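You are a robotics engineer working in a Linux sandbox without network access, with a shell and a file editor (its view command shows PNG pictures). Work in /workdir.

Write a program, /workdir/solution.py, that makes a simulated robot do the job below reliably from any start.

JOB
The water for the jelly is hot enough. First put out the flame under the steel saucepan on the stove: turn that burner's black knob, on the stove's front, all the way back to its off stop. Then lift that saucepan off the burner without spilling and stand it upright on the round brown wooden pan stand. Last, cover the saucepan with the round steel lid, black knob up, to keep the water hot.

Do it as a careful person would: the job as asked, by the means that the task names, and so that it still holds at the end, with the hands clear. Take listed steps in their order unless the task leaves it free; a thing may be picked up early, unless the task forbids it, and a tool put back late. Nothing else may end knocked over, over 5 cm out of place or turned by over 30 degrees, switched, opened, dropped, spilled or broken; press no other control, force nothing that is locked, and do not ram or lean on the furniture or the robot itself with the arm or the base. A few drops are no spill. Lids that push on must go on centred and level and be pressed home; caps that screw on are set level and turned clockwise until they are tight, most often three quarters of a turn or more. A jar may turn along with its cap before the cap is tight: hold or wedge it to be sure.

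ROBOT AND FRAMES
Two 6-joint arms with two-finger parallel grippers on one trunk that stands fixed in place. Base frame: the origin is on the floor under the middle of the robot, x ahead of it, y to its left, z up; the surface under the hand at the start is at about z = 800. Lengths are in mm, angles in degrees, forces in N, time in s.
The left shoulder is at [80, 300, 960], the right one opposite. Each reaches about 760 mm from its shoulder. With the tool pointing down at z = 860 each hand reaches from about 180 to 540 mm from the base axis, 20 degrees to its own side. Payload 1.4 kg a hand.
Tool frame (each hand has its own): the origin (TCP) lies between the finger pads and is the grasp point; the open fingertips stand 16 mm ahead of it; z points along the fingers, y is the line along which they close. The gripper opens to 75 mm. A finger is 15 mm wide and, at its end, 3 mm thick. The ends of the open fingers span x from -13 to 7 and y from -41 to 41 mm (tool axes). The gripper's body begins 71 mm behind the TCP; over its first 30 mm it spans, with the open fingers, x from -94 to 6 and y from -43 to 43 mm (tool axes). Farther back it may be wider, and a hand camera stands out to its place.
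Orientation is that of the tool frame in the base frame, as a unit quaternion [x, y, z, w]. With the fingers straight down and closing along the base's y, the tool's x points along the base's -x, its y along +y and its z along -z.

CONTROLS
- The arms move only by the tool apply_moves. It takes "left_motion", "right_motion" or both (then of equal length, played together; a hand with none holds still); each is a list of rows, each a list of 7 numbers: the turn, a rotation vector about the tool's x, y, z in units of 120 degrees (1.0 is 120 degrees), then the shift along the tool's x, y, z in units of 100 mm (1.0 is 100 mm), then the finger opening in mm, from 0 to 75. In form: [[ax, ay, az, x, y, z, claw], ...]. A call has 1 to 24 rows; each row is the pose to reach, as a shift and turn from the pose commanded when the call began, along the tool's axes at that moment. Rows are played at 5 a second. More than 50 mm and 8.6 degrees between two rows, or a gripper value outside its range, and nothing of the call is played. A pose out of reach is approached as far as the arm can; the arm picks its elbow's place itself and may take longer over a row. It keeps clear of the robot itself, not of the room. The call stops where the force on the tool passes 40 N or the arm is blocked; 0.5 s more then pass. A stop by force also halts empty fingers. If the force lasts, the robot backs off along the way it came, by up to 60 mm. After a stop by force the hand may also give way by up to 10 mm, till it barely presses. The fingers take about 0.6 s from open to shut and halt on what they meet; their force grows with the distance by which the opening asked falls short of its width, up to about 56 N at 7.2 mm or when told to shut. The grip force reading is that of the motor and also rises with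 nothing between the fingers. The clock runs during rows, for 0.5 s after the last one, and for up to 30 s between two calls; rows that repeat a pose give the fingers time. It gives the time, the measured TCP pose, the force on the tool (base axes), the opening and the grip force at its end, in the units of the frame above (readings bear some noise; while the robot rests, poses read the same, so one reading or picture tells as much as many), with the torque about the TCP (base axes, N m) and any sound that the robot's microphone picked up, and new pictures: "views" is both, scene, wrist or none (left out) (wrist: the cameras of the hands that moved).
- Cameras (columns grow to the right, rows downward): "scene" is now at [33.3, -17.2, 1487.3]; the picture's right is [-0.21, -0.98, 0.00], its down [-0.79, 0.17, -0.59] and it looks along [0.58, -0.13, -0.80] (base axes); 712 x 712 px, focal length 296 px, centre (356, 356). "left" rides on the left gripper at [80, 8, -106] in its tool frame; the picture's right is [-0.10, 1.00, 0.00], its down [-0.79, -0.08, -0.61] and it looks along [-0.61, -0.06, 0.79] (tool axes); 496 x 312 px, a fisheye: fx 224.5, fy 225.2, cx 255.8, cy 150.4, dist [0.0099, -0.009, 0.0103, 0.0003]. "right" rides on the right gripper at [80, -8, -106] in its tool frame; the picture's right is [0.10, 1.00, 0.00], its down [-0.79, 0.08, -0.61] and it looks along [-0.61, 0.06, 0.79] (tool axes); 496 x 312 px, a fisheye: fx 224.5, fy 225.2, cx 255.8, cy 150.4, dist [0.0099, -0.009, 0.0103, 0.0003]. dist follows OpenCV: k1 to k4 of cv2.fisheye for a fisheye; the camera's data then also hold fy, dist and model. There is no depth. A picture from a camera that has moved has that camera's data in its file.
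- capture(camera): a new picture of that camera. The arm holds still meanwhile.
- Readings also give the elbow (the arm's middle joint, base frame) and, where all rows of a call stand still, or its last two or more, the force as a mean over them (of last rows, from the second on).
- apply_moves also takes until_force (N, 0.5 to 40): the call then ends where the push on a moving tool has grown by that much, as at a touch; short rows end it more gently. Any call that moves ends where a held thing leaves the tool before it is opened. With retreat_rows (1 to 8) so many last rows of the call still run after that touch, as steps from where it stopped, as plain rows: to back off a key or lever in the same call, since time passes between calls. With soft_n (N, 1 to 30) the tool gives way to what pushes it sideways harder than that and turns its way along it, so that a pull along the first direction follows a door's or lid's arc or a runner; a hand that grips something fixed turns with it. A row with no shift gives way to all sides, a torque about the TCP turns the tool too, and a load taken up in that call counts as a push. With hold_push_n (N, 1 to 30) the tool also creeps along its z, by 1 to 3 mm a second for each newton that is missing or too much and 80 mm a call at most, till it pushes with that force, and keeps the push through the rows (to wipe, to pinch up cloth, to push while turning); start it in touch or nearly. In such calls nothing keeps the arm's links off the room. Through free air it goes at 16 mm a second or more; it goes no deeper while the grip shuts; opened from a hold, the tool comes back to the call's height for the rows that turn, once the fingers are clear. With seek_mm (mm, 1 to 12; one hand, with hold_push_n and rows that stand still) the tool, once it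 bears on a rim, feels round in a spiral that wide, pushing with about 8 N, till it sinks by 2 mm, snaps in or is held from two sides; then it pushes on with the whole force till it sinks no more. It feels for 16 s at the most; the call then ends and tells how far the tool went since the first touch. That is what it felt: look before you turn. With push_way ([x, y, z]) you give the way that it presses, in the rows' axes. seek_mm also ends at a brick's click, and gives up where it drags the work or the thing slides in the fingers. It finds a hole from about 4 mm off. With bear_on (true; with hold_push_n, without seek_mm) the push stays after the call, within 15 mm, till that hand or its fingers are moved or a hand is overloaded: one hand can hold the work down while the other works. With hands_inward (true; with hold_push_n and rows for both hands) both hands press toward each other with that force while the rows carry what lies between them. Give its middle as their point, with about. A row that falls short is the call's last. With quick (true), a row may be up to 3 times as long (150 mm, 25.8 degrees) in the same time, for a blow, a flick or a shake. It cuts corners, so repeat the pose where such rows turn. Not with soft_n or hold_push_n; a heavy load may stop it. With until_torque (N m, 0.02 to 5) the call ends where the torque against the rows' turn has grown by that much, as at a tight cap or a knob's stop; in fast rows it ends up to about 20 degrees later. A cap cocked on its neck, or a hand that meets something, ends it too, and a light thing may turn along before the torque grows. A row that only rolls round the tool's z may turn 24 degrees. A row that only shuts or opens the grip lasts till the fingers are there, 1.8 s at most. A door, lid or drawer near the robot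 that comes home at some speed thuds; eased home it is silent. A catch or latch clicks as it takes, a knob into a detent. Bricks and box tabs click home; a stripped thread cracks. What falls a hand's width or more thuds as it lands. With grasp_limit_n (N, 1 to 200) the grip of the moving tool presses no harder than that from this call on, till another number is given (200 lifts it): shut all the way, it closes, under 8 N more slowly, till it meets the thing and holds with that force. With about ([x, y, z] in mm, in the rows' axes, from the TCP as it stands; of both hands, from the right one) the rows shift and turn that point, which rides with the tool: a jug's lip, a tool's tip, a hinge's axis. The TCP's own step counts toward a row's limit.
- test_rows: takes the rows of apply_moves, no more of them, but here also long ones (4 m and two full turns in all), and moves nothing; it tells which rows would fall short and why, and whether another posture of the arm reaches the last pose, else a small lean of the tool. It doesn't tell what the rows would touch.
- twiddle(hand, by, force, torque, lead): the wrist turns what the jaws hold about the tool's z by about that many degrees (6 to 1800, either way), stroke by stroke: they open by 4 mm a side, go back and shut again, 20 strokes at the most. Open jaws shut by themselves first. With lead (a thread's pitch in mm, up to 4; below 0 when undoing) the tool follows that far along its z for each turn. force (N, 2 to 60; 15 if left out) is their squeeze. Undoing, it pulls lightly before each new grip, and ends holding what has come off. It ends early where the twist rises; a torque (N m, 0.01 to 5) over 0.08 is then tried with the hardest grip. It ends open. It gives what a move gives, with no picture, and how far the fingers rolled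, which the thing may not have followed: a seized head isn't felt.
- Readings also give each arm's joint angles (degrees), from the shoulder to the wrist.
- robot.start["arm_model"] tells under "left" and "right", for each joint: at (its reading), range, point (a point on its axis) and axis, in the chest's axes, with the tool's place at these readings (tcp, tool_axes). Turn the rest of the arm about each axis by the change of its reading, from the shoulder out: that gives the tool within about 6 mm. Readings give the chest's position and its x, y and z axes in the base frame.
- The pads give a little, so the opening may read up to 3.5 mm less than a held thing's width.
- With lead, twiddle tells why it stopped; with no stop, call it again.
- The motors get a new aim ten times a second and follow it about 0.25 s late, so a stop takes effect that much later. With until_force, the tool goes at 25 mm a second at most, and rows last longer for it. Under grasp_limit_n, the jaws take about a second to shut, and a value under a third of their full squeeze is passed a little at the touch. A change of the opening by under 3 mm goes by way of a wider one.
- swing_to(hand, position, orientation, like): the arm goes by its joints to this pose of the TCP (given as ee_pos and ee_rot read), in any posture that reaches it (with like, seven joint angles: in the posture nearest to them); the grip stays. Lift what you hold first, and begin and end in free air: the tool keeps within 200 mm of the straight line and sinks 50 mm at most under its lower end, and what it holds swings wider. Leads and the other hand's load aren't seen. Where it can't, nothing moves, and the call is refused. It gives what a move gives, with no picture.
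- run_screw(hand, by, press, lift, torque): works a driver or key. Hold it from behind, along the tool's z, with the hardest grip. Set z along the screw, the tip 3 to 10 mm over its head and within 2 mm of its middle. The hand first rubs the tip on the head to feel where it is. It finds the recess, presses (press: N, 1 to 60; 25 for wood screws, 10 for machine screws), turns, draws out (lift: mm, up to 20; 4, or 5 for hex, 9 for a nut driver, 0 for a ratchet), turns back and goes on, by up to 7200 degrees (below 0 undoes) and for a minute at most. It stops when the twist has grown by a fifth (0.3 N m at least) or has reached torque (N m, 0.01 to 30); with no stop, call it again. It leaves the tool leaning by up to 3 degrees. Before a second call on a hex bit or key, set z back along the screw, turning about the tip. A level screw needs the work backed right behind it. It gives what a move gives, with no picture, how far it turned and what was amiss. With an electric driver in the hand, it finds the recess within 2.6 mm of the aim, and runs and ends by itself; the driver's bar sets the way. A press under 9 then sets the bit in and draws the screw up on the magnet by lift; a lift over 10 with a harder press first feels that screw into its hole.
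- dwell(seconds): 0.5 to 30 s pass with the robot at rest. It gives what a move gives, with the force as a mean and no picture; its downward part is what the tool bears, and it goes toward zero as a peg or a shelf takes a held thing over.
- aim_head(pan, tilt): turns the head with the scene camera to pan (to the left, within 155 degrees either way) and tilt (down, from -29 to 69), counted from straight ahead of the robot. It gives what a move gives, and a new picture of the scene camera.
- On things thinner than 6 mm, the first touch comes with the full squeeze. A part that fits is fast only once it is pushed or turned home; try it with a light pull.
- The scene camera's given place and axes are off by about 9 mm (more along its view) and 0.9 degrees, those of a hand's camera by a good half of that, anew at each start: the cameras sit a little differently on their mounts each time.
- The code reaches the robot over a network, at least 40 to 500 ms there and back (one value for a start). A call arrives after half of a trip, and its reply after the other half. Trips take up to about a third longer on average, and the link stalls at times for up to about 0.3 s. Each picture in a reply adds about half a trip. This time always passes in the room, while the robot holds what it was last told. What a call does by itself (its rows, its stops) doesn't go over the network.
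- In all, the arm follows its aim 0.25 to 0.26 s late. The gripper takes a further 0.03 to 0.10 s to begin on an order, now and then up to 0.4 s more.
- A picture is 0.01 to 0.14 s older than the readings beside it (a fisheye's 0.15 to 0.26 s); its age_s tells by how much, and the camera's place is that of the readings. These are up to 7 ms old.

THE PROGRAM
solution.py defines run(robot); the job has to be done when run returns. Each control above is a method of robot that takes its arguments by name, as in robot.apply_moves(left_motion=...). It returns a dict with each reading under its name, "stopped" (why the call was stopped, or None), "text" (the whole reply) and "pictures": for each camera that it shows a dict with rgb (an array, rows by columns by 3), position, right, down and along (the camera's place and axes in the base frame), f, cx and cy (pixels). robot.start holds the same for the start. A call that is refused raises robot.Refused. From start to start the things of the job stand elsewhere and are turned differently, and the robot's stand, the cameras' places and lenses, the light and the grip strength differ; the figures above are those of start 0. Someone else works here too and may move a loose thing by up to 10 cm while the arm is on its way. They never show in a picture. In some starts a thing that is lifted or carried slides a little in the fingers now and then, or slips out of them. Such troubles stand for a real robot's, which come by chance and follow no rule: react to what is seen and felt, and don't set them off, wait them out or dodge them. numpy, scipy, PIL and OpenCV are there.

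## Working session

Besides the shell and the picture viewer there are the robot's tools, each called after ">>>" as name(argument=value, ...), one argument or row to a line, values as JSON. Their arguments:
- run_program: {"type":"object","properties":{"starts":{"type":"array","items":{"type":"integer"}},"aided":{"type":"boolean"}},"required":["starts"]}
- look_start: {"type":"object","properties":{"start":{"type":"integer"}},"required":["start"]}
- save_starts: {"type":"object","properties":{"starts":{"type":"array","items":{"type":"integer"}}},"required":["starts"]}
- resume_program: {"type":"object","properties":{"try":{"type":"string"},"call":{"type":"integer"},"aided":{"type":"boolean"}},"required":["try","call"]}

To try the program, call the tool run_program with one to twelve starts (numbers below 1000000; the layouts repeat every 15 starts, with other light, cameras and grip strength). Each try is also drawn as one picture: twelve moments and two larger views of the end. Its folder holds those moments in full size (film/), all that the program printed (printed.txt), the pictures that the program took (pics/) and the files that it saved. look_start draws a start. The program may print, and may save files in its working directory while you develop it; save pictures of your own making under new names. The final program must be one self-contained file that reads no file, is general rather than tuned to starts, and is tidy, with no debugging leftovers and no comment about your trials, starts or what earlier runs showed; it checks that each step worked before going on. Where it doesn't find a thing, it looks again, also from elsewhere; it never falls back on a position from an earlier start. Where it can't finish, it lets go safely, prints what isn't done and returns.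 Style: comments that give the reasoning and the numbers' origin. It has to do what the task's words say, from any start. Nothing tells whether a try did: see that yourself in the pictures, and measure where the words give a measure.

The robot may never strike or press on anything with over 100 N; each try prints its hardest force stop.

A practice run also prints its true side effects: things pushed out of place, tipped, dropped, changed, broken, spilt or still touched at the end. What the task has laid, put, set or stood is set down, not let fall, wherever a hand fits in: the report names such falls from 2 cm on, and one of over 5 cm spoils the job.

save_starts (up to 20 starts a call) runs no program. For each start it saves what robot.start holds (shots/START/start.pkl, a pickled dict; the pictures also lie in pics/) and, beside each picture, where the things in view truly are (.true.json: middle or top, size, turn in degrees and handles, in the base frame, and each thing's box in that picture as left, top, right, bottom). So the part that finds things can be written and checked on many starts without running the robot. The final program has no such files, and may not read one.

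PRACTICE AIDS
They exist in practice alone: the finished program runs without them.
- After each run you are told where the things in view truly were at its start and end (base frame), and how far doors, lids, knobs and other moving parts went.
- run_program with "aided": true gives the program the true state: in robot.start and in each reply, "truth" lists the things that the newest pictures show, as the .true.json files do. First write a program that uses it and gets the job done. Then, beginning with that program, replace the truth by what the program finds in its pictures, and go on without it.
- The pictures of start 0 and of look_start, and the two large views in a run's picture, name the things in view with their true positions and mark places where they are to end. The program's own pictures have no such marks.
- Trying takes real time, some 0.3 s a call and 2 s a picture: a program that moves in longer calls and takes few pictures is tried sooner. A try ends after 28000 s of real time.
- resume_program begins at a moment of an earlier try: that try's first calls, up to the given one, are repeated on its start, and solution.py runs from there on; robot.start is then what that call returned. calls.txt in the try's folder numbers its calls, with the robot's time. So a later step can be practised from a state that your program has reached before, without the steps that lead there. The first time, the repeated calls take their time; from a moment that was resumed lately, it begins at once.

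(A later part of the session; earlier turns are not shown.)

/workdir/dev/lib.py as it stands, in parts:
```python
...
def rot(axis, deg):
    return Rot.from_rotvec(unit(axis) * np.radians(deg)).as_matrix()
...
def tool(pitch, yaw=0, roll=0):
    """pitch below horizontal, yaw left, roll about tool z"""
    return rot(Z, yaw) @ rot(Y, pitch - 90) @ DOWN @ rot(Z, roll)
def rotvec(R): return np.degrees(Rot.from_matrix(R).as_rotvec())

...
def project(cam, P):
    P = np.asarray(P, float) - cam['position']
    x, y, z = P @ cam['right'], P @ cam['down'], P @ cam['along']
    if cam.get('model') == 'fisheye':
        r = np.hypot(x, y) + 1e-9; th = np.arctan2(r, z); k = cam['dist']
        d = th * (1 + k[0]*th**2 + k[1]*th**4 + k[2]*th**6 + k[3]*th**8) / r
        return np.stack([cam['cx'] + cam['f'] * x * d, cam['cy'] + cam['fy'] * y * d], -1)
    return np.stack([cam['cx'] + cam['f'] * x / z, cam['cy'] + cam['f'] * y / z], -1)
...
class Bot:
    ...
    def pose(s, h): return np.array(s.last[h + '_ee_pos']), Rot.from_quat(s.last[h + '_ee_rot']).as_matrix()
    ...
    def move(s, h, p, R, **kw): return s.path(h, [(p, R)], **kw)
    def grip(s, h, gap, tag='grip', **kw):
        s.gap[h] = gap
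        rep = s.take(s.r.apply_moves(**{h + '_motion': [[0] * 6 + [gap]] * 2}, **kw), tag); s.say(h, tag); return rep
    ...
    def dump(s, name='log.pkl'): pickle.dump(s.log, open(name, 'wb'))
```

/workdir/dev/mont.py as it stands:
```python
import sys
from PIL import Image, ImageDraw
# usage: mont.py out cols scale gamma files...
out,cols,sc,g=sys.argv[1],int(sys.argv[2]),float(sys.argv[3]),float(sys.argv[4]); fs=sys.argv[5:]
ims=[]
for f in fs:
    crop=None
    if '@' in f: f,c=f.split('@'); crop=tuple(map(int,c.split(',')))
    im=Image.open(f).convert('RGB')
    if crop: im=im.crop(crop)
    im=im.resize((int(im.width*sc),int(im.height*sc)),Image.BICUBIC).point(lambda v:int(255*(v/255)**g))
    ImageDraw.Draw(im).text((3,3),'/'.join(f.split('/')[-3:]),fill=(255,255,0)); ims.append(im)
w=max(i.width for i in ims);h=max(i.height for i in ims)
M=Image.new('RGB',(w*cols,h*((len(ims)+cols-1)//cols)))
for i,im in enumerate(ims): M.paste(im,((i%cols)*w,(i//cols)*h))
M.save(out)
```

View /workdir/dev/img/a.png

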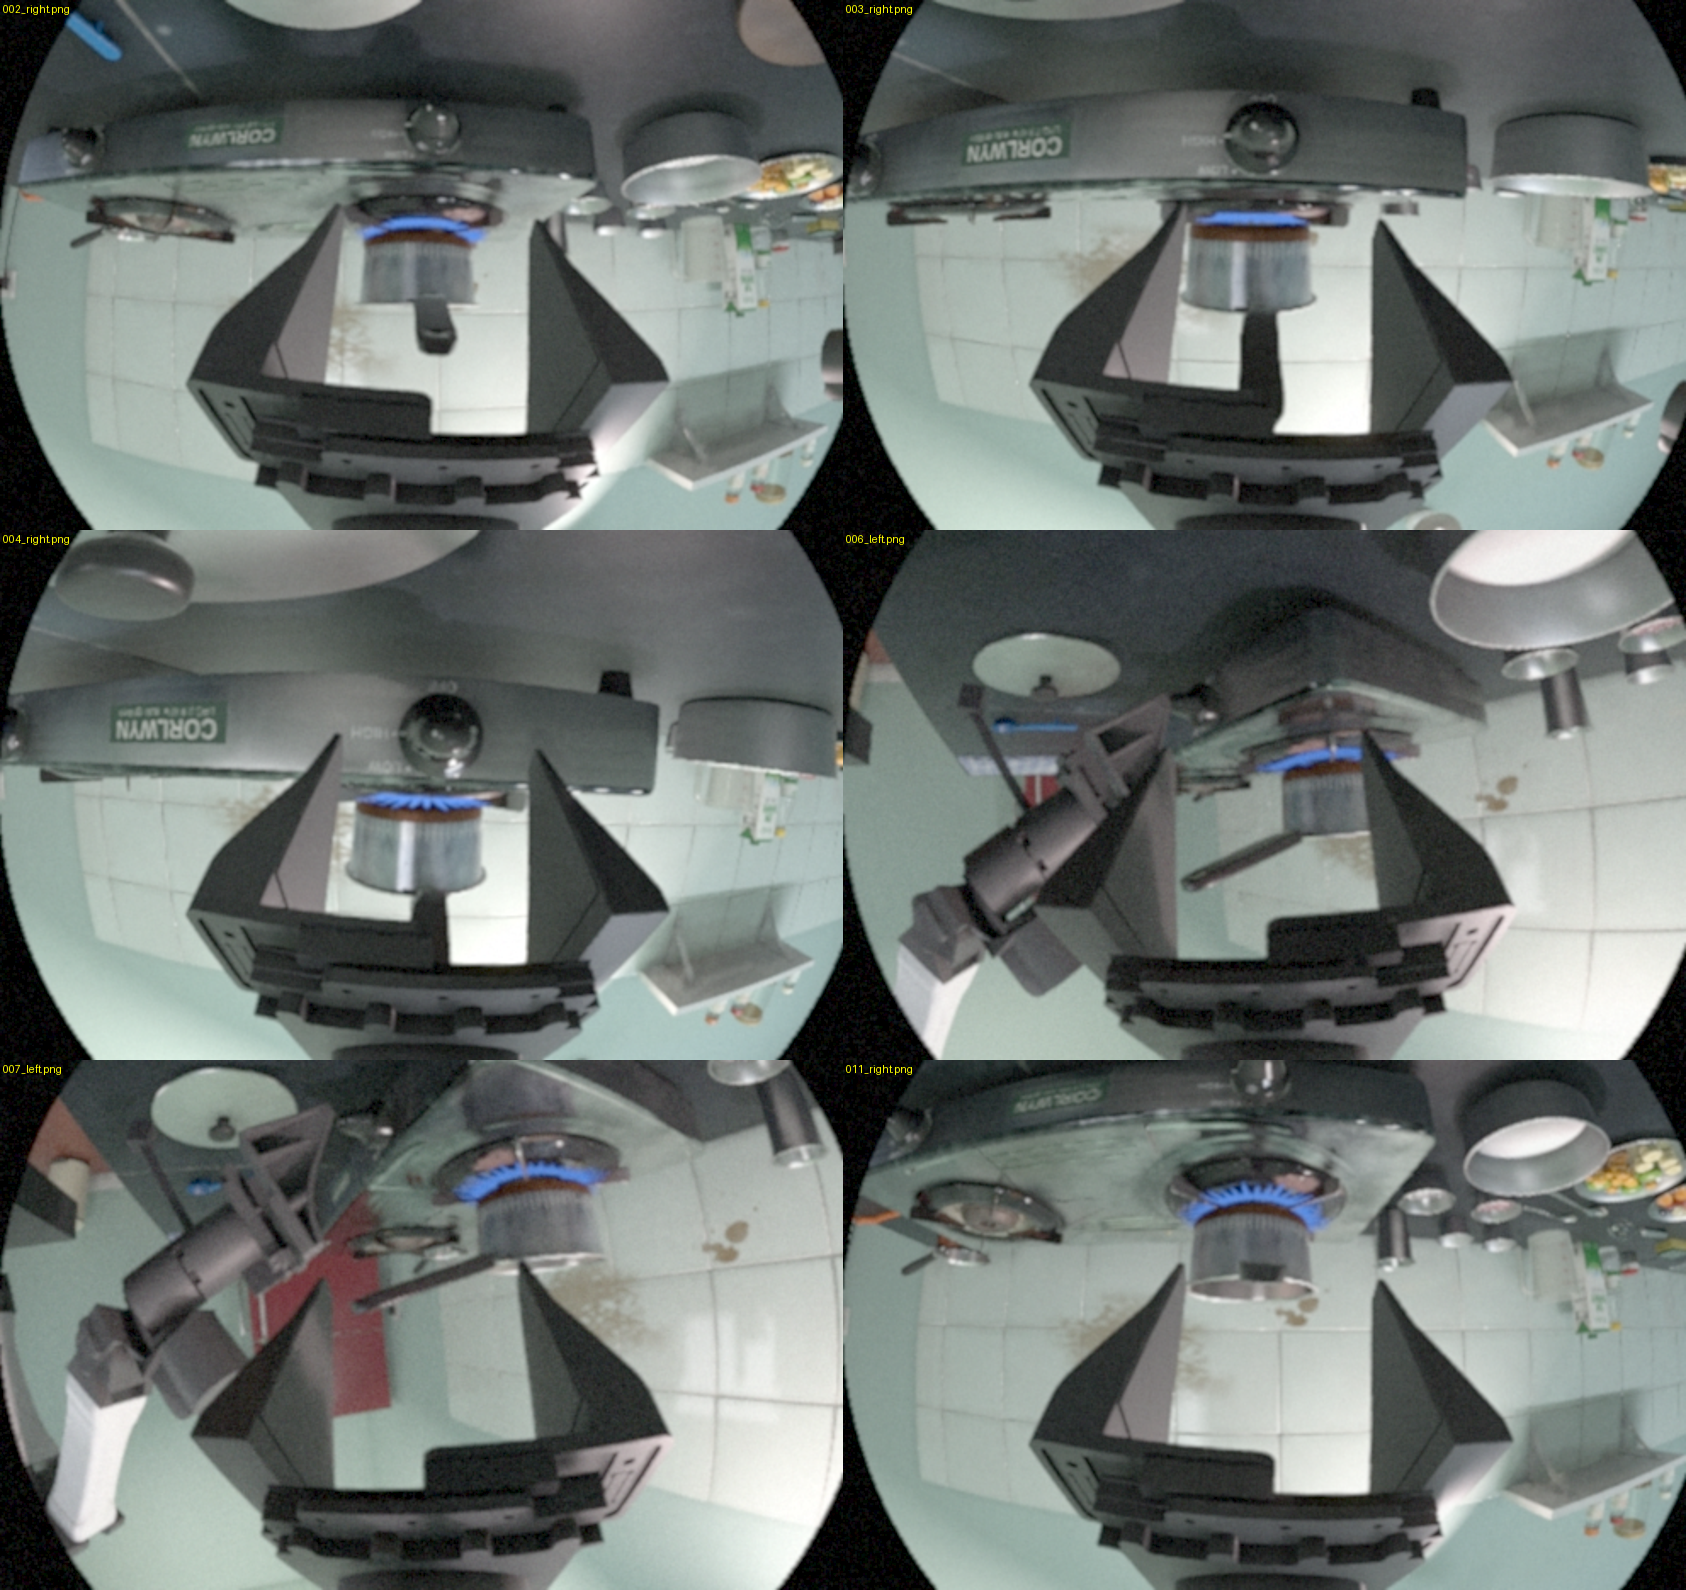

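View /workdir/dev/img/b.png

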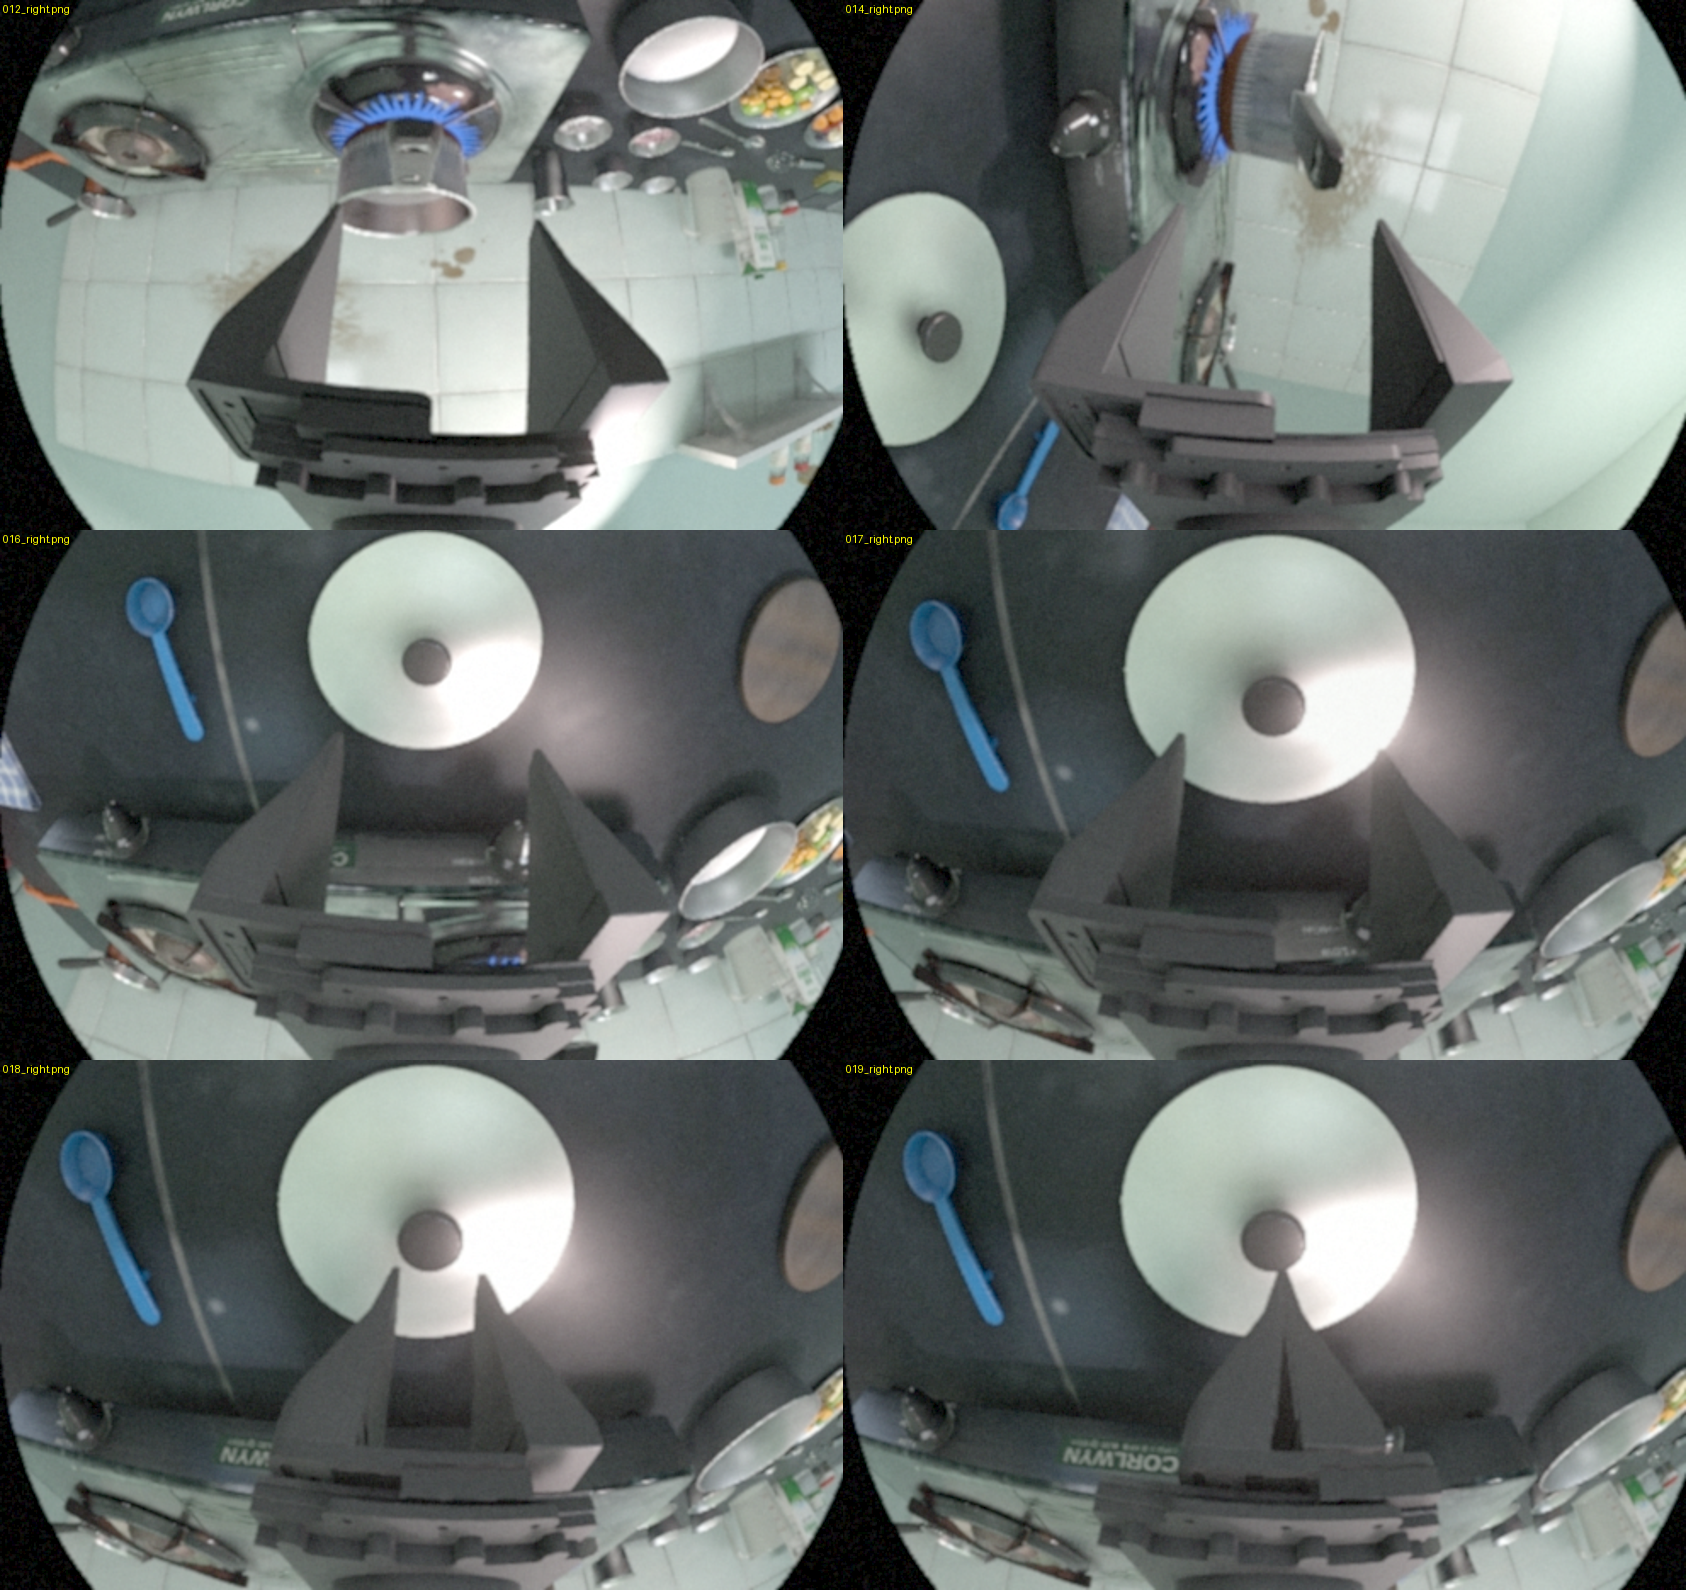

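```bash
cd /workdir/runs/002_start0/pics; python3 ../../../dev/mont.py /workdir/dev/img/a.png 3 6 0.5 004_right.png@215,80,305,170 003_right.png@200,35,290,125 014_right.png@100,30,190,120 007_left.png@175,0,265,90 017_right.png@10,165,100,255 006_left.png@170,60,260,150;  python3 ../../../dev/mont.py /workdir/dev/img/b.png 2 3 0.6 006_left.png@20,50,300,290 007_left.png@20,0,300,240; python3 ../../../dev/mont.py /workdir/dev/img/c.png 3 3 0.6 004_scene.png@280,220,480,420 014_scene.png@280,220,480,420 017_scene.png@280,260,480,460
```

```text
(no output)
```

View /workdir/dev/img/a.png

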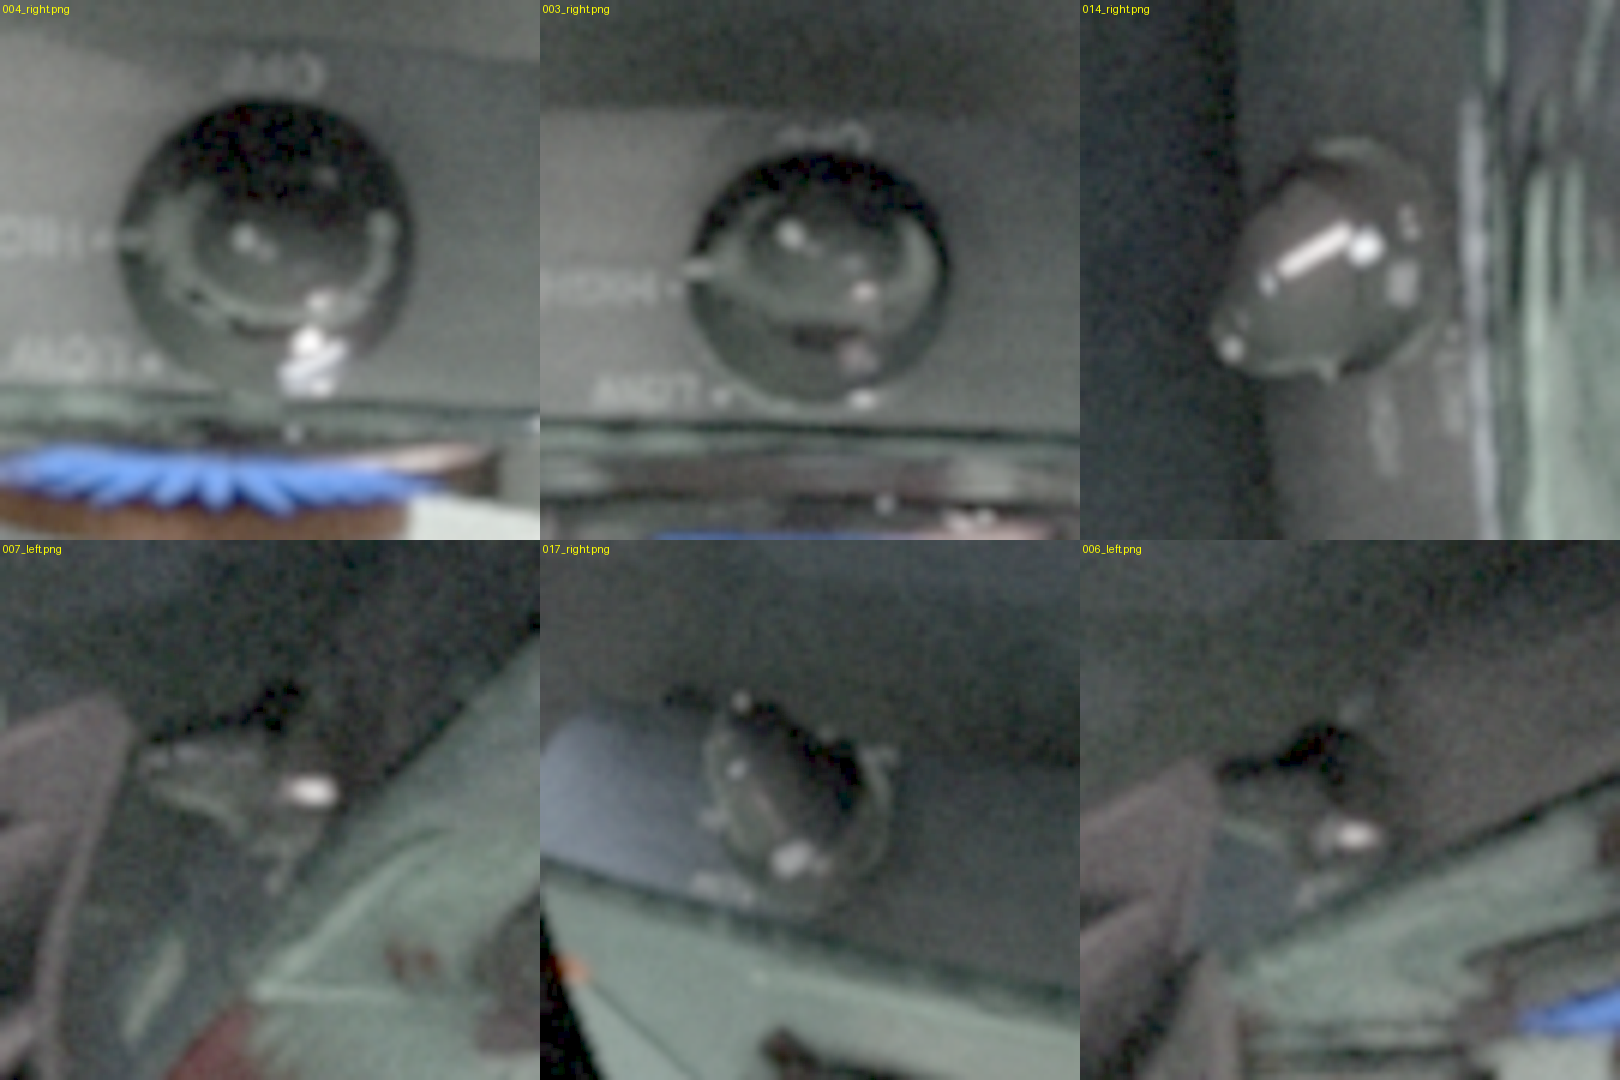

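View /workdir/dev/img/b.png

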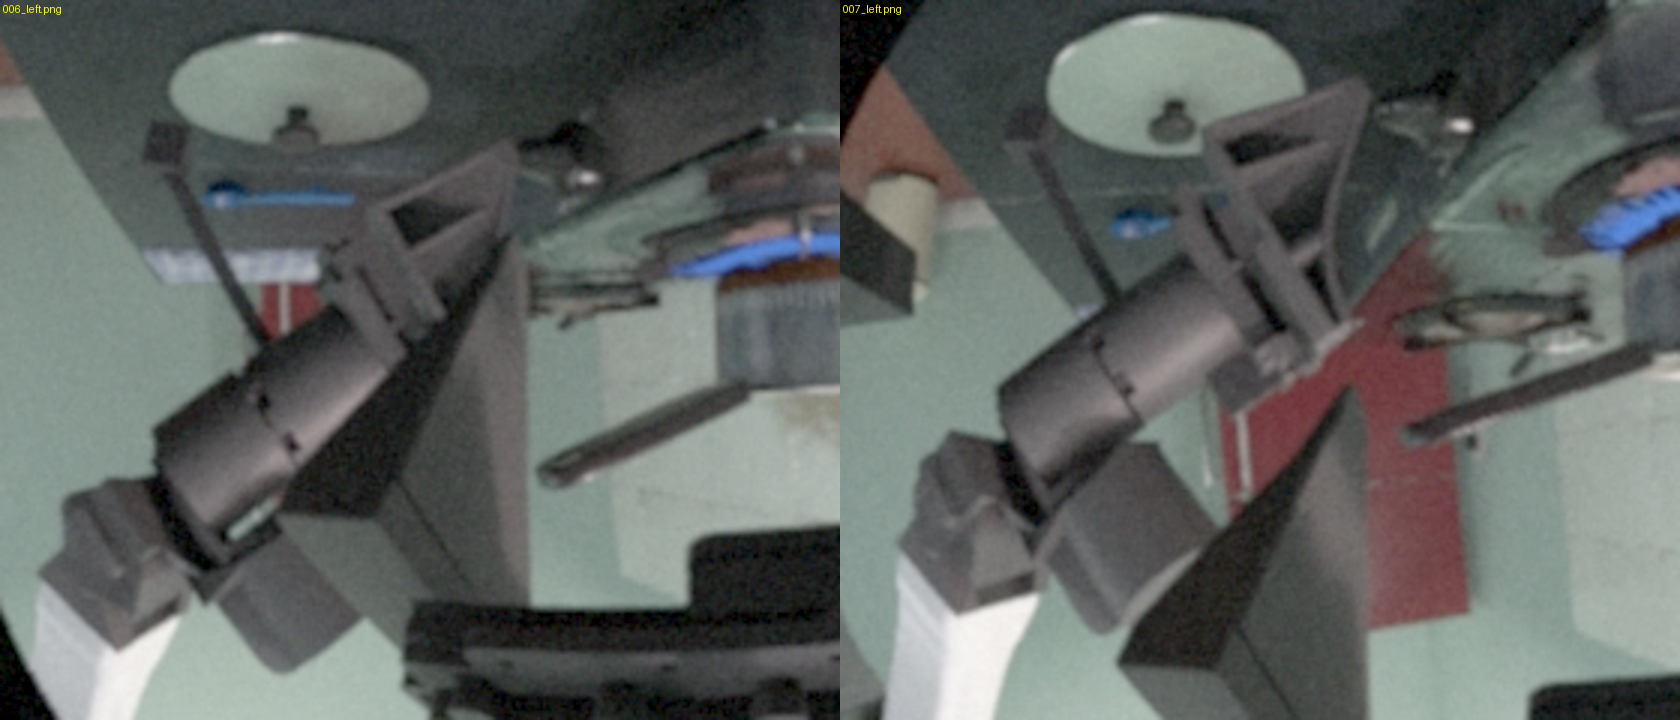

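View /workdir/dev/img/c.png

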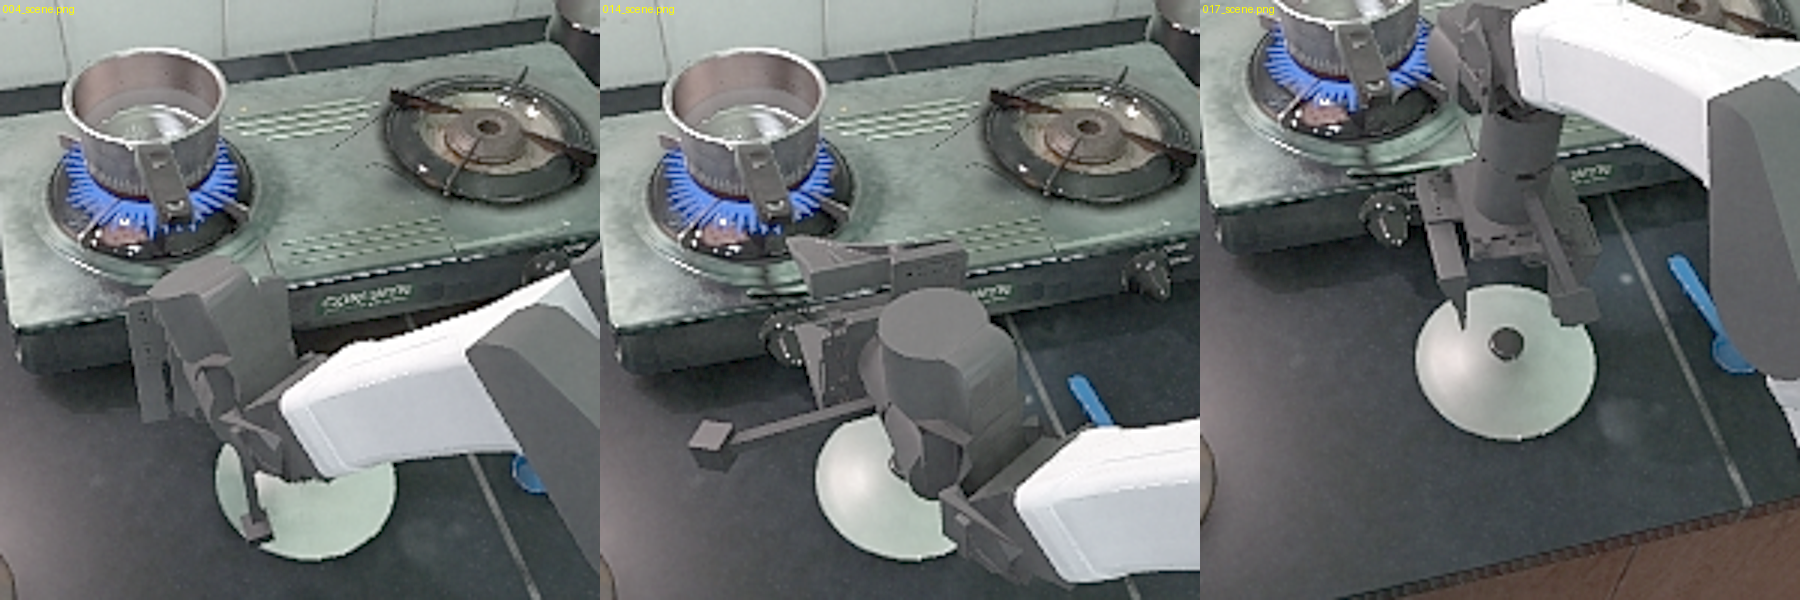

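```bash
cd /workdir/dev; cat > t2.py <<'EOF'
from lib import *
L=pickle.load(open('../runs/002_start0/log.pkl','rb'))
for tag,rep in L:
    for c,p in rep.get('pictures',{}).items():
        if c=='scene':continue
        R=Rot.from_quat(rep[c+'_ee_rot']).as_matrix()
        print(tag,c,'knob',project(p,[595,-97,856]),'lid',project(p,[444,-174,833]), 'cam in tool',R.T@(p['position']-rep[c+'_ee_pos']), 'tips',project(p,np.array(rep[c+'_ee_pos'])+np.array([[0,-37.5,16],[0,37.5,16]])@R.T).ravel())
print(L[4][1].keys())
print(L[4][1]['truth'][:3])
print(L[4][1]['text'][-1500:])
EOF
python3 t2.py
```

```text
 right knob [375.1 250.5] lid [373.7 163.4] cam in tool [  79.1   -7.1 -106.4] tips [197.6 127.1 310.3 136.1]
 left knob [ 61.9 238. ] lid [  3.1 173.6] cam in tool [  79.3    7.8 -106.6] tips [199.7 136.5 312.  127.1]
k1 right knob [254.5  74.1] lid [176.4 -26.9] cam in tool [  79.3   -6.7 -106.1] tips [197.2 127.4 310.  136.5]
k2 right knob [248.9  83.1] lid [ 84.3 -14.4] cam in tool [  79.1   -7.3 -106.2] tips [198.2 127.2 311.  136.4]
k3 right knob [258.5 119.8] lid [46.9 31.4] cam in tool [  79.4   -7.  -106.2] tips [198.2 127.2 310.9 136.3]
l1 left knob [223.5 116.4] lid [124.2 110.3] cam in tool [  79.5    8.3 -106.8] tips [199.9 136.8 312.1 127.2]
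l2 left knob [229.4  49.3] lid [132.7  54.8] cam in tool [  79.     8.  -106.9] tips [200.  136.5 312.3 127. ]
h1 right knob [253.5   6.4] lid [ 179.9 -108.2] cam in tool [  79.3   -6.9 -105.9] tips [197.8 127.6 310.7 136.9]
h2 right knob [256.5  14.2] lid [ 191.9 -105.6] cam in tool [  79.2   -7.3 -106.1] tips [198.1 127.3 310.8 136.4]
h3 right knob [143.9  71.3] lid [ 60.1 206.2] cam in tool [  80.2   -7.3 -106.1] tips [198.1 128.8 310.5 137.7]
lid1 right knob [303.  204.8] lid [257.7  83.5] cam in tool [  78.9   -7.1 -106.2] tips [197.5 126.7 310.4 135.9]
lid2 right knob [307.2 239.5] lid [255.1 106.8] cam in tool [  79.4   -7.2 -106.5] tips [197.8 127.3 310.4 136.2]
grip right knob [306.2 241.6] lid [254.4 108.5] cam in tool [  79.3   -7.3 -106.4] tips [197.8 126.9 310.4 136.1]
grip right knob [306.2 241.6] lid [254.4 108.5] cam in tool [  79.2   -7.  -106.4] tips [197.6 126.9 310.3 136. ]
dict_keys(['stopped', 'text', 't', 'left_ee_pos', 'left_ee_rot', 'left_wrist_force', 'left_moment', 'left_finger_gap', 'left_gripper_force', 'left_joint angles', 'left_elbow', 'right_ee_pos', 'right_ee_rot', 'right_wrist_force', 'right_moment', 'right_finger_gap', 'right_gripper_force', 'right_joint angles', 'right_elbow', "right joints allow a turn about the tool's z of", 'chest position', 'chest axes', 'head pan, tilt', 'truth', 'pictures'])
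[{'name': 'left burner knob', 'centre': [579.0, -97.0, 856.0], 'handles': [[563.0, -97.0, 856.0]], 'moves': 'turns', 'axis': [-1.0, 0.0, 0.0], 'pivot': [595.0, -97.0, 856.0], 'now': 90.0, 'shut_open': [0.0, 140.0]}, {'name': 'steel saucepan', 'centre': [697.0, -94.0, 970.0], 'size': [286.0, 147.0, 115.0], 'yaw': 175.0, 'tilt': 0, 'foot_top_z': [912.0, 1027.0], 'handles': [[616.0, -93.0, 1006.0]]}, {'name': 'wooden pan stand', 'centre': [392.0, 156.0, 807.0], 'size': [144.0, 144.0, 13.0], 'yaw': 94.0, 'tilt': 0, 'foot_top_z': [800.0, 813.0]}]
t: 7.4
left_ee_pos: [394.8, 301.6, 888.7]
left_ee_rot: [0.002, 1.0, 0.003, -0.004]
left_wrist_force: [-0.2, -0.2, -0.6]
left_moment: [0.0, 0.0, 0.01]
left_finger_gap: 75.1
left_gripper_force: 0.1
left_joint angles: [-0.1, 26.5, 0.0, 92.8, 61.2, 90.4, -0.2]
left_elbow: [198.1, 300.1, 1195.7]
right_ee_pos: [525.8, -101.0, 872.5]
right_ee_rot: [0.0, 0.869, -0.007, 0.495]
right_wrist_force: [-5.7, -2.1, 2.0]
right_moment: [-0.02, 0.05, -0.08]
right_finger_gap: 75.1
right_gripper_force: 0.0
right_joint angles: [30.3, 27.4, 0.0, 115.0, -17.8, 116.5, 16.3]
right_elbow: [182.1, -228.9, 1194.1]
right joints allow a turn about the tool's z of: [100.0, -130.0]
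chest position: [-0.0, -0.0, 960.1]
chest axes: [[1.0, 0.0, 0.0], [0.0, 1.0, 0.0], [0.0, 0.0, 1.0]]
head pan, tilt: [-12.3, 53.5]
```

```bash
cd /workdir/dev && cat >> lib.py <<'EOF'
def settle(b, h, p, R, tol=1.5, n=4, tag='settle', **kw):
    for i in range(n):
        pp, RR = b.pose(h)
        if np.linalg.norm(pp - p) < tol and np.linalg.norm(rotvec(R @ RR.T)) < 1.5: break
        b.move(h, p, R, tag=tag, **kw)
EOF
cat > e2.py <<'EOF'

def run(robot):
    b = Bot(robot)
    T = b.truth
    kn = np.array(T['left burner knob']['centre']); hd = np.array(T['steel saucepan']['handles'][0]); lid = np.array(T['saucepan lid']['centre'])
    h = 'right'
    def now(): print('   knob', b.truth['left burner knob']['now'])
    b.move(h, [400, -300, 1000], tool(70), tag='up')
    b.move(h, kn + [-130, 0, 110], tool(45), tag='k1')
    R = tool(35)
    b.move(h, kn + [-60, 0, 35], R, tag='k2', gap=55)
    for dx in (-28, -20, -12, -6):
        p = kn + [dx, 0, 5]
        b.move(h, p, R, tag=f'dx{dx}', gap=55); settle(b, h, p, R)
        b.grip(h, 0, grasp_limit_n=10, views='wrist'); now()
        b.grip(h, 55)
    b.move(h, kn + [-50, 0, 30], R, tag='back')
    R = rot(X, -45) @ tool(35)
    b.move(h, kn + [-50, -20, 25], R, tag='roll', views='both')
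    p = kn + [-10, 0, 0] + rot(X, -45) @ [0, 0, 5]
    b.move(h, p, R, tag='in'); settle(b, h, p, R)
    b.grip(h, 0, grasp_limit_n=15, views='both'); now()
    for a in range(-30, 46, 15):
        b.move(h, kn + [-10, 0, 0] + rot(X, a) @ [0, 0, 5], rot(X, a) @ tool(35), tag=f'a{a}', views='wrist', until_torque=0.5); now()
        if b.truth['left burner knob']['now'] < 1 and b.last['stopped']: break
    b.grip(h, 55, views='both'); now()
    b.move(h, kn + [-60, 0, 35], tool(35), tag='back', views='both'); now()
    b.dump()
EOF
cat lib.py e2.py > ../solution.py
```

```text
(no output)
```

>>> run_program(
  starts=[0],
  aided=true,
)

```text
start 0: the program ran to its end; ended at 55 s after 33 calls; force stops 2, the hardest at 42 N; side effects: none; picture: runs/003_start0/film.png
truly, at the start (base frame, mm): left burner knob middle [579.0, -97.0, 856.0], turned to 90.0 degrees (shut 0.0, open 140.0); steel saucepan middle [697.0, -94.0, 970.0], turned 175.0 degrees; wooden pan stand middle [392.0, 156.0, 807.0], turned 94.0 degrees; saucepan lid middle [444.0, -174.0, 816.0], turned -114.0 degrees; blue measuring spoon middle [444.0, -364.0, 808.0], turned 7.0 degrees; right burner knob middle [579.0, -452.0, 856.0], turned to 0.0 degrees (shut 0.0, open 140.0); banana slice middle [596.0, 418.0, 818.0], turned -41.0 degrees; banana slice middle [592.0, 463.0, 818.0], turned -84.0 degrees; banana slice middle [593.0, 461.0, 809.0], turned -76.0 degrees; spoilt banana slice middle [634.0, 390.0, 809.0], turned 96.0 degrees; round cake mould middle [645.0, 215.0, 829.0], turned -90.0 degrees; banana slice middle [627.0, 443.0, 816.0], turned -34.0 degrees; banana slice middle [623.0, 445.0, 808.0], turned -27.0 degrees; mango cube middle [654.0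, 413.0, 825.0], turned -153.0 degrees; banana slice middle [602.0, 497.0, 818.0], turned 30.0 degrees; mango cube middle [658.0, 440.0, 826.0], turned 87.0 degrees
truly, at the end (base frame, mm): left burner knob middle [580.0, -96.0, 856.0], turned to -0.0 degrees (shut 0.0, open 140.0); steel saucepan middle [697.0, -94.0, 970.0], turned 175.0 degrees; wooden pan stand middle [392.0, 156.0, 807.0], turned 94.0 degrees; saucepan lid middle [444.0, -174.0, 816.0], turned -114.0 degrees; burner head middle [758.0, -96.0, 884.0], turned -90.0 degrees; drip tray middle [758.0, -96.0, 884.0], turned -90.0 degrees; pan support middle [758.0, -96.0, 901.0], turned -90.0 degrees; banana slice middle [596.0, 418.0, 818.0], turned -41.0 degrees; spoilt banana slice middle [634.0, 390.0, 809.0], turned 96.0 degrees; round cake mould middle [645.0, 215.0, 829.0], turned -90.0 degrees; banana slice middle [627.0, 443.0, 816.0], turned -34.0 degrees; banana slice middle [623.0, 445.0, 808.0], turned -27.0 degrees; mango cube middle [654.0, 413.0, 825.0], turned -153.0 degrees; blue measuring spoon middle [444.0, -364.0, 808.0], turned 7.0 degrees; gas stove middle [755.0, -288.0, 845.0], turned -90.0 degrees; mango cube middle [654.0, 411.0, 812.0], turned -151.0 degrees
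truly, parts that move: left burner knob turns from 0 (shut) to 140 (open) degrees: 90 at the start, -0 to 90.1 on the way, -0 at the end; right burner knob turns from 0 (shut) to 140 (open) degrees: 0 at the start, 0 to 0 on the way, 0 at the end
  98   0 145 -10] stop=None
in t=37.6 p=[ 537.1 -107.3  884.4] err [-31.9 -13.8  24.9] [-12.1   3.9  -2. ] F=[-25.4, -9.0, 11.4] M=[0.37, 0.31, 0.33] gap=54.4 g=0.0 q=[ 39  48  83  12 153 -15] stop=None
settle t=38.9 p=[ 532.8 -115.8  886.2] err [-36.2 -22.3  26.7] [-16.    5.6  -2.7] F=[-0.2, -0.3, -0.1] M=[-0.14, 0.07, -0.02] gap=53.6 g=0.0 q=[ 39  48  82  15 155 -16] stop=stopped in row 2 (right hand): the force on the tool passed its limit at 42 N (the readings are from after the stop); the commanded pose is now the measured one
settle t=40.3 p=[ 537.3 -111.7  881.7] err [-31.7 -18.2  22.2] [-12.7   4.1  -2.8] F=[-20.8, -4.3, 10.7] M=[0.21, 0.36, 0.35] gap=53.5 g=0.1 q=[ 39  48  83  12 154 -14] stop=None
settle t=41.6 p=[ 532.5 -116.5  868.4] err [-36.5 -23.    8.9] [-14.1   6.2  -3.5] F=[-2.0, -3.0, -0.5] M=[-0.14, 0.03, -0.05] gap=52.7 g=0.1 q=[ 39  50  82  15 154 -13] stop=stopped in row 2 (right hand): the force on the tool passed its limit at 41 N (the readings are from after the stop); the commanded pose is now the measured one
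settle t=43.1 p=[573.7 -81.9 867.5] err [ 4.7 11.6  8. ] [ 3.  -1.8  1.4] F=[-3.0, -1.8, -0.6] M=[0.0, -0.01, -0.05] gap=54.9 g=0.1 q=[ 37  50  82   0 143 -11] stop=None
grip t=45.1 p=[574.8 -84.7 869.9] F=[-0.4, -0.6, 0.2] M=[-0.05, -0.06, 0.0] gap=45.2 g=12.7 q=[ 37  50  82   0 144 -11] stop=None
   knob 43.0
a-30 t=46.8 p=[576.4 -88.4 869.9] err [7.4 6.1 9.6] [ 1.2 -2.4 -0.2] F=[4.0, 4.1, -0.2] M=[-0.1, -0.03, -0.12] gap=45.2 g=12.6 q=[ 34  45  86   0 135  -1] stop=None
   knob 29.6
a-15 t=48.4 p=[577.8 -91.9 869. ] err [8.8 3.8 8.2] [ 1.9 -2.5 -0.3] F=[6.5, 5.6, -0.7] M=[0.0, -0.24, -0.34] gap=45.2 g=12.5 q=[ 31  40  93  -4 123   8] stop=None
   knob 13.9
a0 t=49.8 p=[577.4 -93.  867.9] err [8.4 4.  6.9] [ 1.3 -1.6  0.3] F=[11.6, 5.3, -2.0] M=[-0.13, -0.02, -0.27] gap=45.2 g=12.2 q=[ 27  36  99  -9 111  16] stop=None
   knob -0.0
a15 t=51.7 p=[553.9 -99.5 850.7] err [-15.1  -1.2 -10.1] [-1.9  3.4  1.7] F=[0.9, 2.0, -2.1] M=[-0.01, -0.03, 0.09] gap=34.6 g=0.0 q=[ 23  33 107 -12 100  24] stop=stopped in row 2 (right hand): the held thing left the tool; the commanded pose is now the measured one
   knob -0.0
grip t=53.3 p=[554.7 -99.5 851.3] F=[2.0, 0.9, 0.2] M=[0.06, -0.06, 0.02] gap=54.7 g=0.0 q=[ 23  33 107 -13 100  24] stop=None
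   knob -0.0
back t=54.9 p=[521.8 -99.2 887.1] err [ 2.8 -2.2 -3.9] [-0.   0.7 -0.4] F=[4.9, 2.9, -1.6] M=[0.14, -0.07, 0.03] gap=54.7 g=0.0 q=[ 30  26 110  -5 114  19] stop=None
   knob -0.0
```

```bash
cd /workdir/runs/003_start0; head -32 printed.txt | cut -c1-200; ls pics/*right.png | tr '\n' ' '; cd pics;  python3 ../../../dev/mont.py /workdir/dev/img/a.png 4 0.9 0.55 $(ls *right.png | tail -n +2)
```

```text
up t=1.5 p=[ 399.2 -300.7  993.8] err [-0.8 -0.7 -6.2] [-0.2  0.8 -0. ] F=[-1.2, -0.3, -3.7] M=[-0.06, -0.05, -0.01] gap=75.1 g=0.1 q=[ 0  6 94 60 90  0] stop=None
k1 t=4.0 p=[448.9 -98.1 974.9] err [-0.1 -1.1  8.9] [ 0.4 -0.5  0. ] F=[0.2, -0.6, 1.3] M=[-0.06, 0.09, 0.06] gap=75.1 g=0.1 q=[ 34  10 103  26 113  25] stop=None
k2 t=5.7 p=[520.4 -94.  896.4] err [1.4 3.  5.4] [ 0.4 -0.5  0.1] F=[-0.5, 0.5, 3.0] M=[0.0, 0.1, 0.0] gap=55.1 g=0.1 q=[ 30  24 110  -6 114  19] stop=None
dx-28 t=7.2 p=[548.6 -98.  856.6] err [-2.4 -1.  -4.4] [-0.4  0.1  0. ] F=[-7.1, -3.9, 1.2] M=[0.04, -0.05, 0.0] gap=55.1 g=0.0 q=[ 28  33 106 -10 113  17] stop=None
settle t=8.2 p=[551.8 -96.9 861.3] err [0.8 0.1 0.3] [-0.2 -0.   0. ] F=[-4.6, -1.9, -0.4] M=[0.0, -0.09, 0.0] gap=55.1 g=0.1 q=[ 28  33 105  -9 113  17] stop=None
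grip t=11.8 p=[553.2 -95.7 862.8] F=[-3.1, -1.5, 0.9] M=[0.06, -0.09, -0.07] gap=29.2 g=11.4 q=[ 28  33 104  -9 112  17] stop=None
   knob 89.9
grip t=13.4 p=[553.2 -95.8 862.7] F=[-1.8, -0.7, 0.0] M=[0.02, -0.03, 0.02] gap=55.1 g=0.0 q=[ 28  33 104  -9 112  17] stop=None
dx-20 t=14.4 p=[557.4 -98.2 861.3] err [-1.6 -1.2  0.3] [ 0.1 -0.  -0.1] F=[-6.4, -3.3, 0.2] M=[0.05, -0.12, -0.05] gap=55.1 g=0.1 q=[ 28  34 104  -9 112  17] stop=None
settle t=15.5 p=[559.  -97.5 860.7] err [ 0.  -0.5 -0.3] [ 0.1 -0.  -0.1] F=[-4.7, -1.5, 0.9] M=[0.01, -0.1, -0.05] gap=55.1 g=0.0 q=[ 28  34 103  -9 112  17] stop=None
grip t=19.0 p=[559.6 -95.8 861.5] F=[-1.1, -0.2, 0.9] M=[-0.06, 0.07, -0.08] gap=31.9 g=11.3 q=[ 28  35 102  -9 112  17] stop=None
   knob 89.5
grip t=20.6 p=[559.2 -96.4 860.7] F=[-4.0, -1.3, 1.0] M=[0.02, -0.03, -0.01] gap=54.9 g=0.2 q=[ 28  35 102  -8 112  17] stop=None
dx-12 t=21.6 p=[565.8 -98.2 859.2] err [-1.2 -1.2 -1.8] [-0.3 -0.   0.1] F=[-6.2, -2.9, 1.0] M=[0.02, -0.01, -0.07] gap=54.9 g=0.0 q=[ 27  36 101  -9 112  16] stop=None
settle t=22.7 p=[568.9 -96.8 863.1] err [1.9 0.2 2.1] [ 0.3 -0.4  0. ] F=[-3.1, -0.1, -0.8] M=[0.02, -0.08, -0.02] gap=54.9 g=0.0 q=[ 27  36 100  -8 112  16] stop=None
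settle t=23.7 p=[567.  -96.9 861.4] err [0.  0.1 0.4] [ 0.1  0.2 -0.1] F=[-3.0, -1.2, 0.5] M=[0.0, -0.06, 0.03] gap=54.9 g=0.1 q=[ 27  36 100  -8 112  17] stop=None
grip t=26.4 p=[562.1 -96.4 856.9] F=[-1.9, 0.1, 1.7] M=[-0.07, 0.1, -0.05] gap=32.8 g=9.5 q=[ 27  36 100  -6 111  16] stop=None
   knob 90.1
grip t=28.0 p=[563.3 -95.9 857.7] F=[-3.1, -1.1, 0.6] M=[-0.05, 0.06, 0.02] gap=54.7 g=0.1 q=[ 27  36 100  -6 111  16] stop=None
dx-6 t=29.1 p=[573.  -97.7 861.7] err [ 0.  -0.7  0.7] [ 0.1 -0.3 -0.2] F=[-4.3, -1.4, 1.0] M=[-0.02, 0.07, 0.03] gap=54.7 g=0.1 q=[ 27  37  99  -8 112  16] stop=None
grip t=30.9 p=[573.7 -95.9 862.4] F=[-2.5, -0.1, 1.5] M=[-0.01, 0.06, 0.06] gap=45.2 g=12.4 q=[ 27  37  99  -8 112  16] stop=None
   knob 89.5
grip t=32.5 p=[574.5 -96.9 863. ] F=[-1.8, -0.9, 1.3] M=[0.0, 0.1, 0.03] gap=55.3 g=0.0 q=[ 27  37  99  -8 112  16] stop=None
back t=33.8 p=[534.2 -97.9 880.7] err [ 5.2 -0.9 -5.3] [-0.3 -0.  -0.3] F=[5.9, 1.9, -2.0] M=[0.01, 0.0, 0.05] gap=55.3 g=0.1 q=[ 29  28 108  -7 114  18] stop=None
roll t=36.0 p=[ 525.1 -119.1  884.8] err [-3.9 -2.1  3.8] [ 0.4  0.3 -0.3] F=[-3.7, -3.1, 0.9] M=[0.04, 0.11, 0.0] gap=55.3 g=0.0 q=[ 38  38  98   0 145 -10] stop=None
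in t=37.6 p=[ 537.1 -107.3  884.4] err [-31.9 -13.8  24.9] [-12.1   3.9  -2. ] F=[-25.4, -9.0, 11.4] M=[0.37, 0.31, 0.33] gap=54.4 g=0.0 q=[ 39  48  83  12 153 -15] stop=None
settle t=38.9 p=[ 532.8 -115.8  886.2] err [-36.2 -22.3  26.7] [-16.    5.6  -2.7] F=[-0.2, -0.3, -0.1] M=[-0.14, 0.07, -0.02] gap=53.6 g=0.0 q=[ 39  48  82  15 155 -16] stop=stopped in row 2 (right h
settle t=40.3 p=[ 537.3 -111.7  881.7] err [-31.7 -18.2  22.2] [-12.7   4.1  -2.8] F=[-20.8, -4.3, 10.7] M=[0.21, 0.36, 0.35] gap=53.5 g=0.1 q=[ 39  48  83  12 154 -14] stop=None
settle t=41.6 p=[ 532.5 -116.5  868.4] err [-36.5 -23.    8.9] [-14.1   6.2  -3.5] F=[-2.0, -3.0, -0.5] M=[-0.14, 0.03, -0.05] gap=52.7 g=0.1 q=[ 39  50  82  15 154 -13] stop=stopped in row 2 (right h
settle t=43.1 p=[573.7 -81.9 867.5] err [ 4.7 11.6  8. ] [ 3.  -1.8  1.4] F=[-3.0, -1.8, -0.6] M=[0.0, -0.01, -0.05] gap=54.9 g=0.1 q=[ 37  50  82   0 143 -11] stop=None
grip t=45.1 p=[574.8 -84.7 869.9] F=[-0.4, -0.6, 0.2] M=[-0.05, -0.06, 0.0] gap=45.2 g=12.7 q=[ 37  50  82   0 144 -11] stop=None
   knob 43.0
pics/000_right.png pics/007_right.png pics/012_right.png pics/018_right.png pics/022_right.png pics/026_right.png pics/033_right.png pics/034_right.png pics/035_right.png pics/036_right.png pics/037_right.png pics/039_right.png pics/040_right.png 
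```

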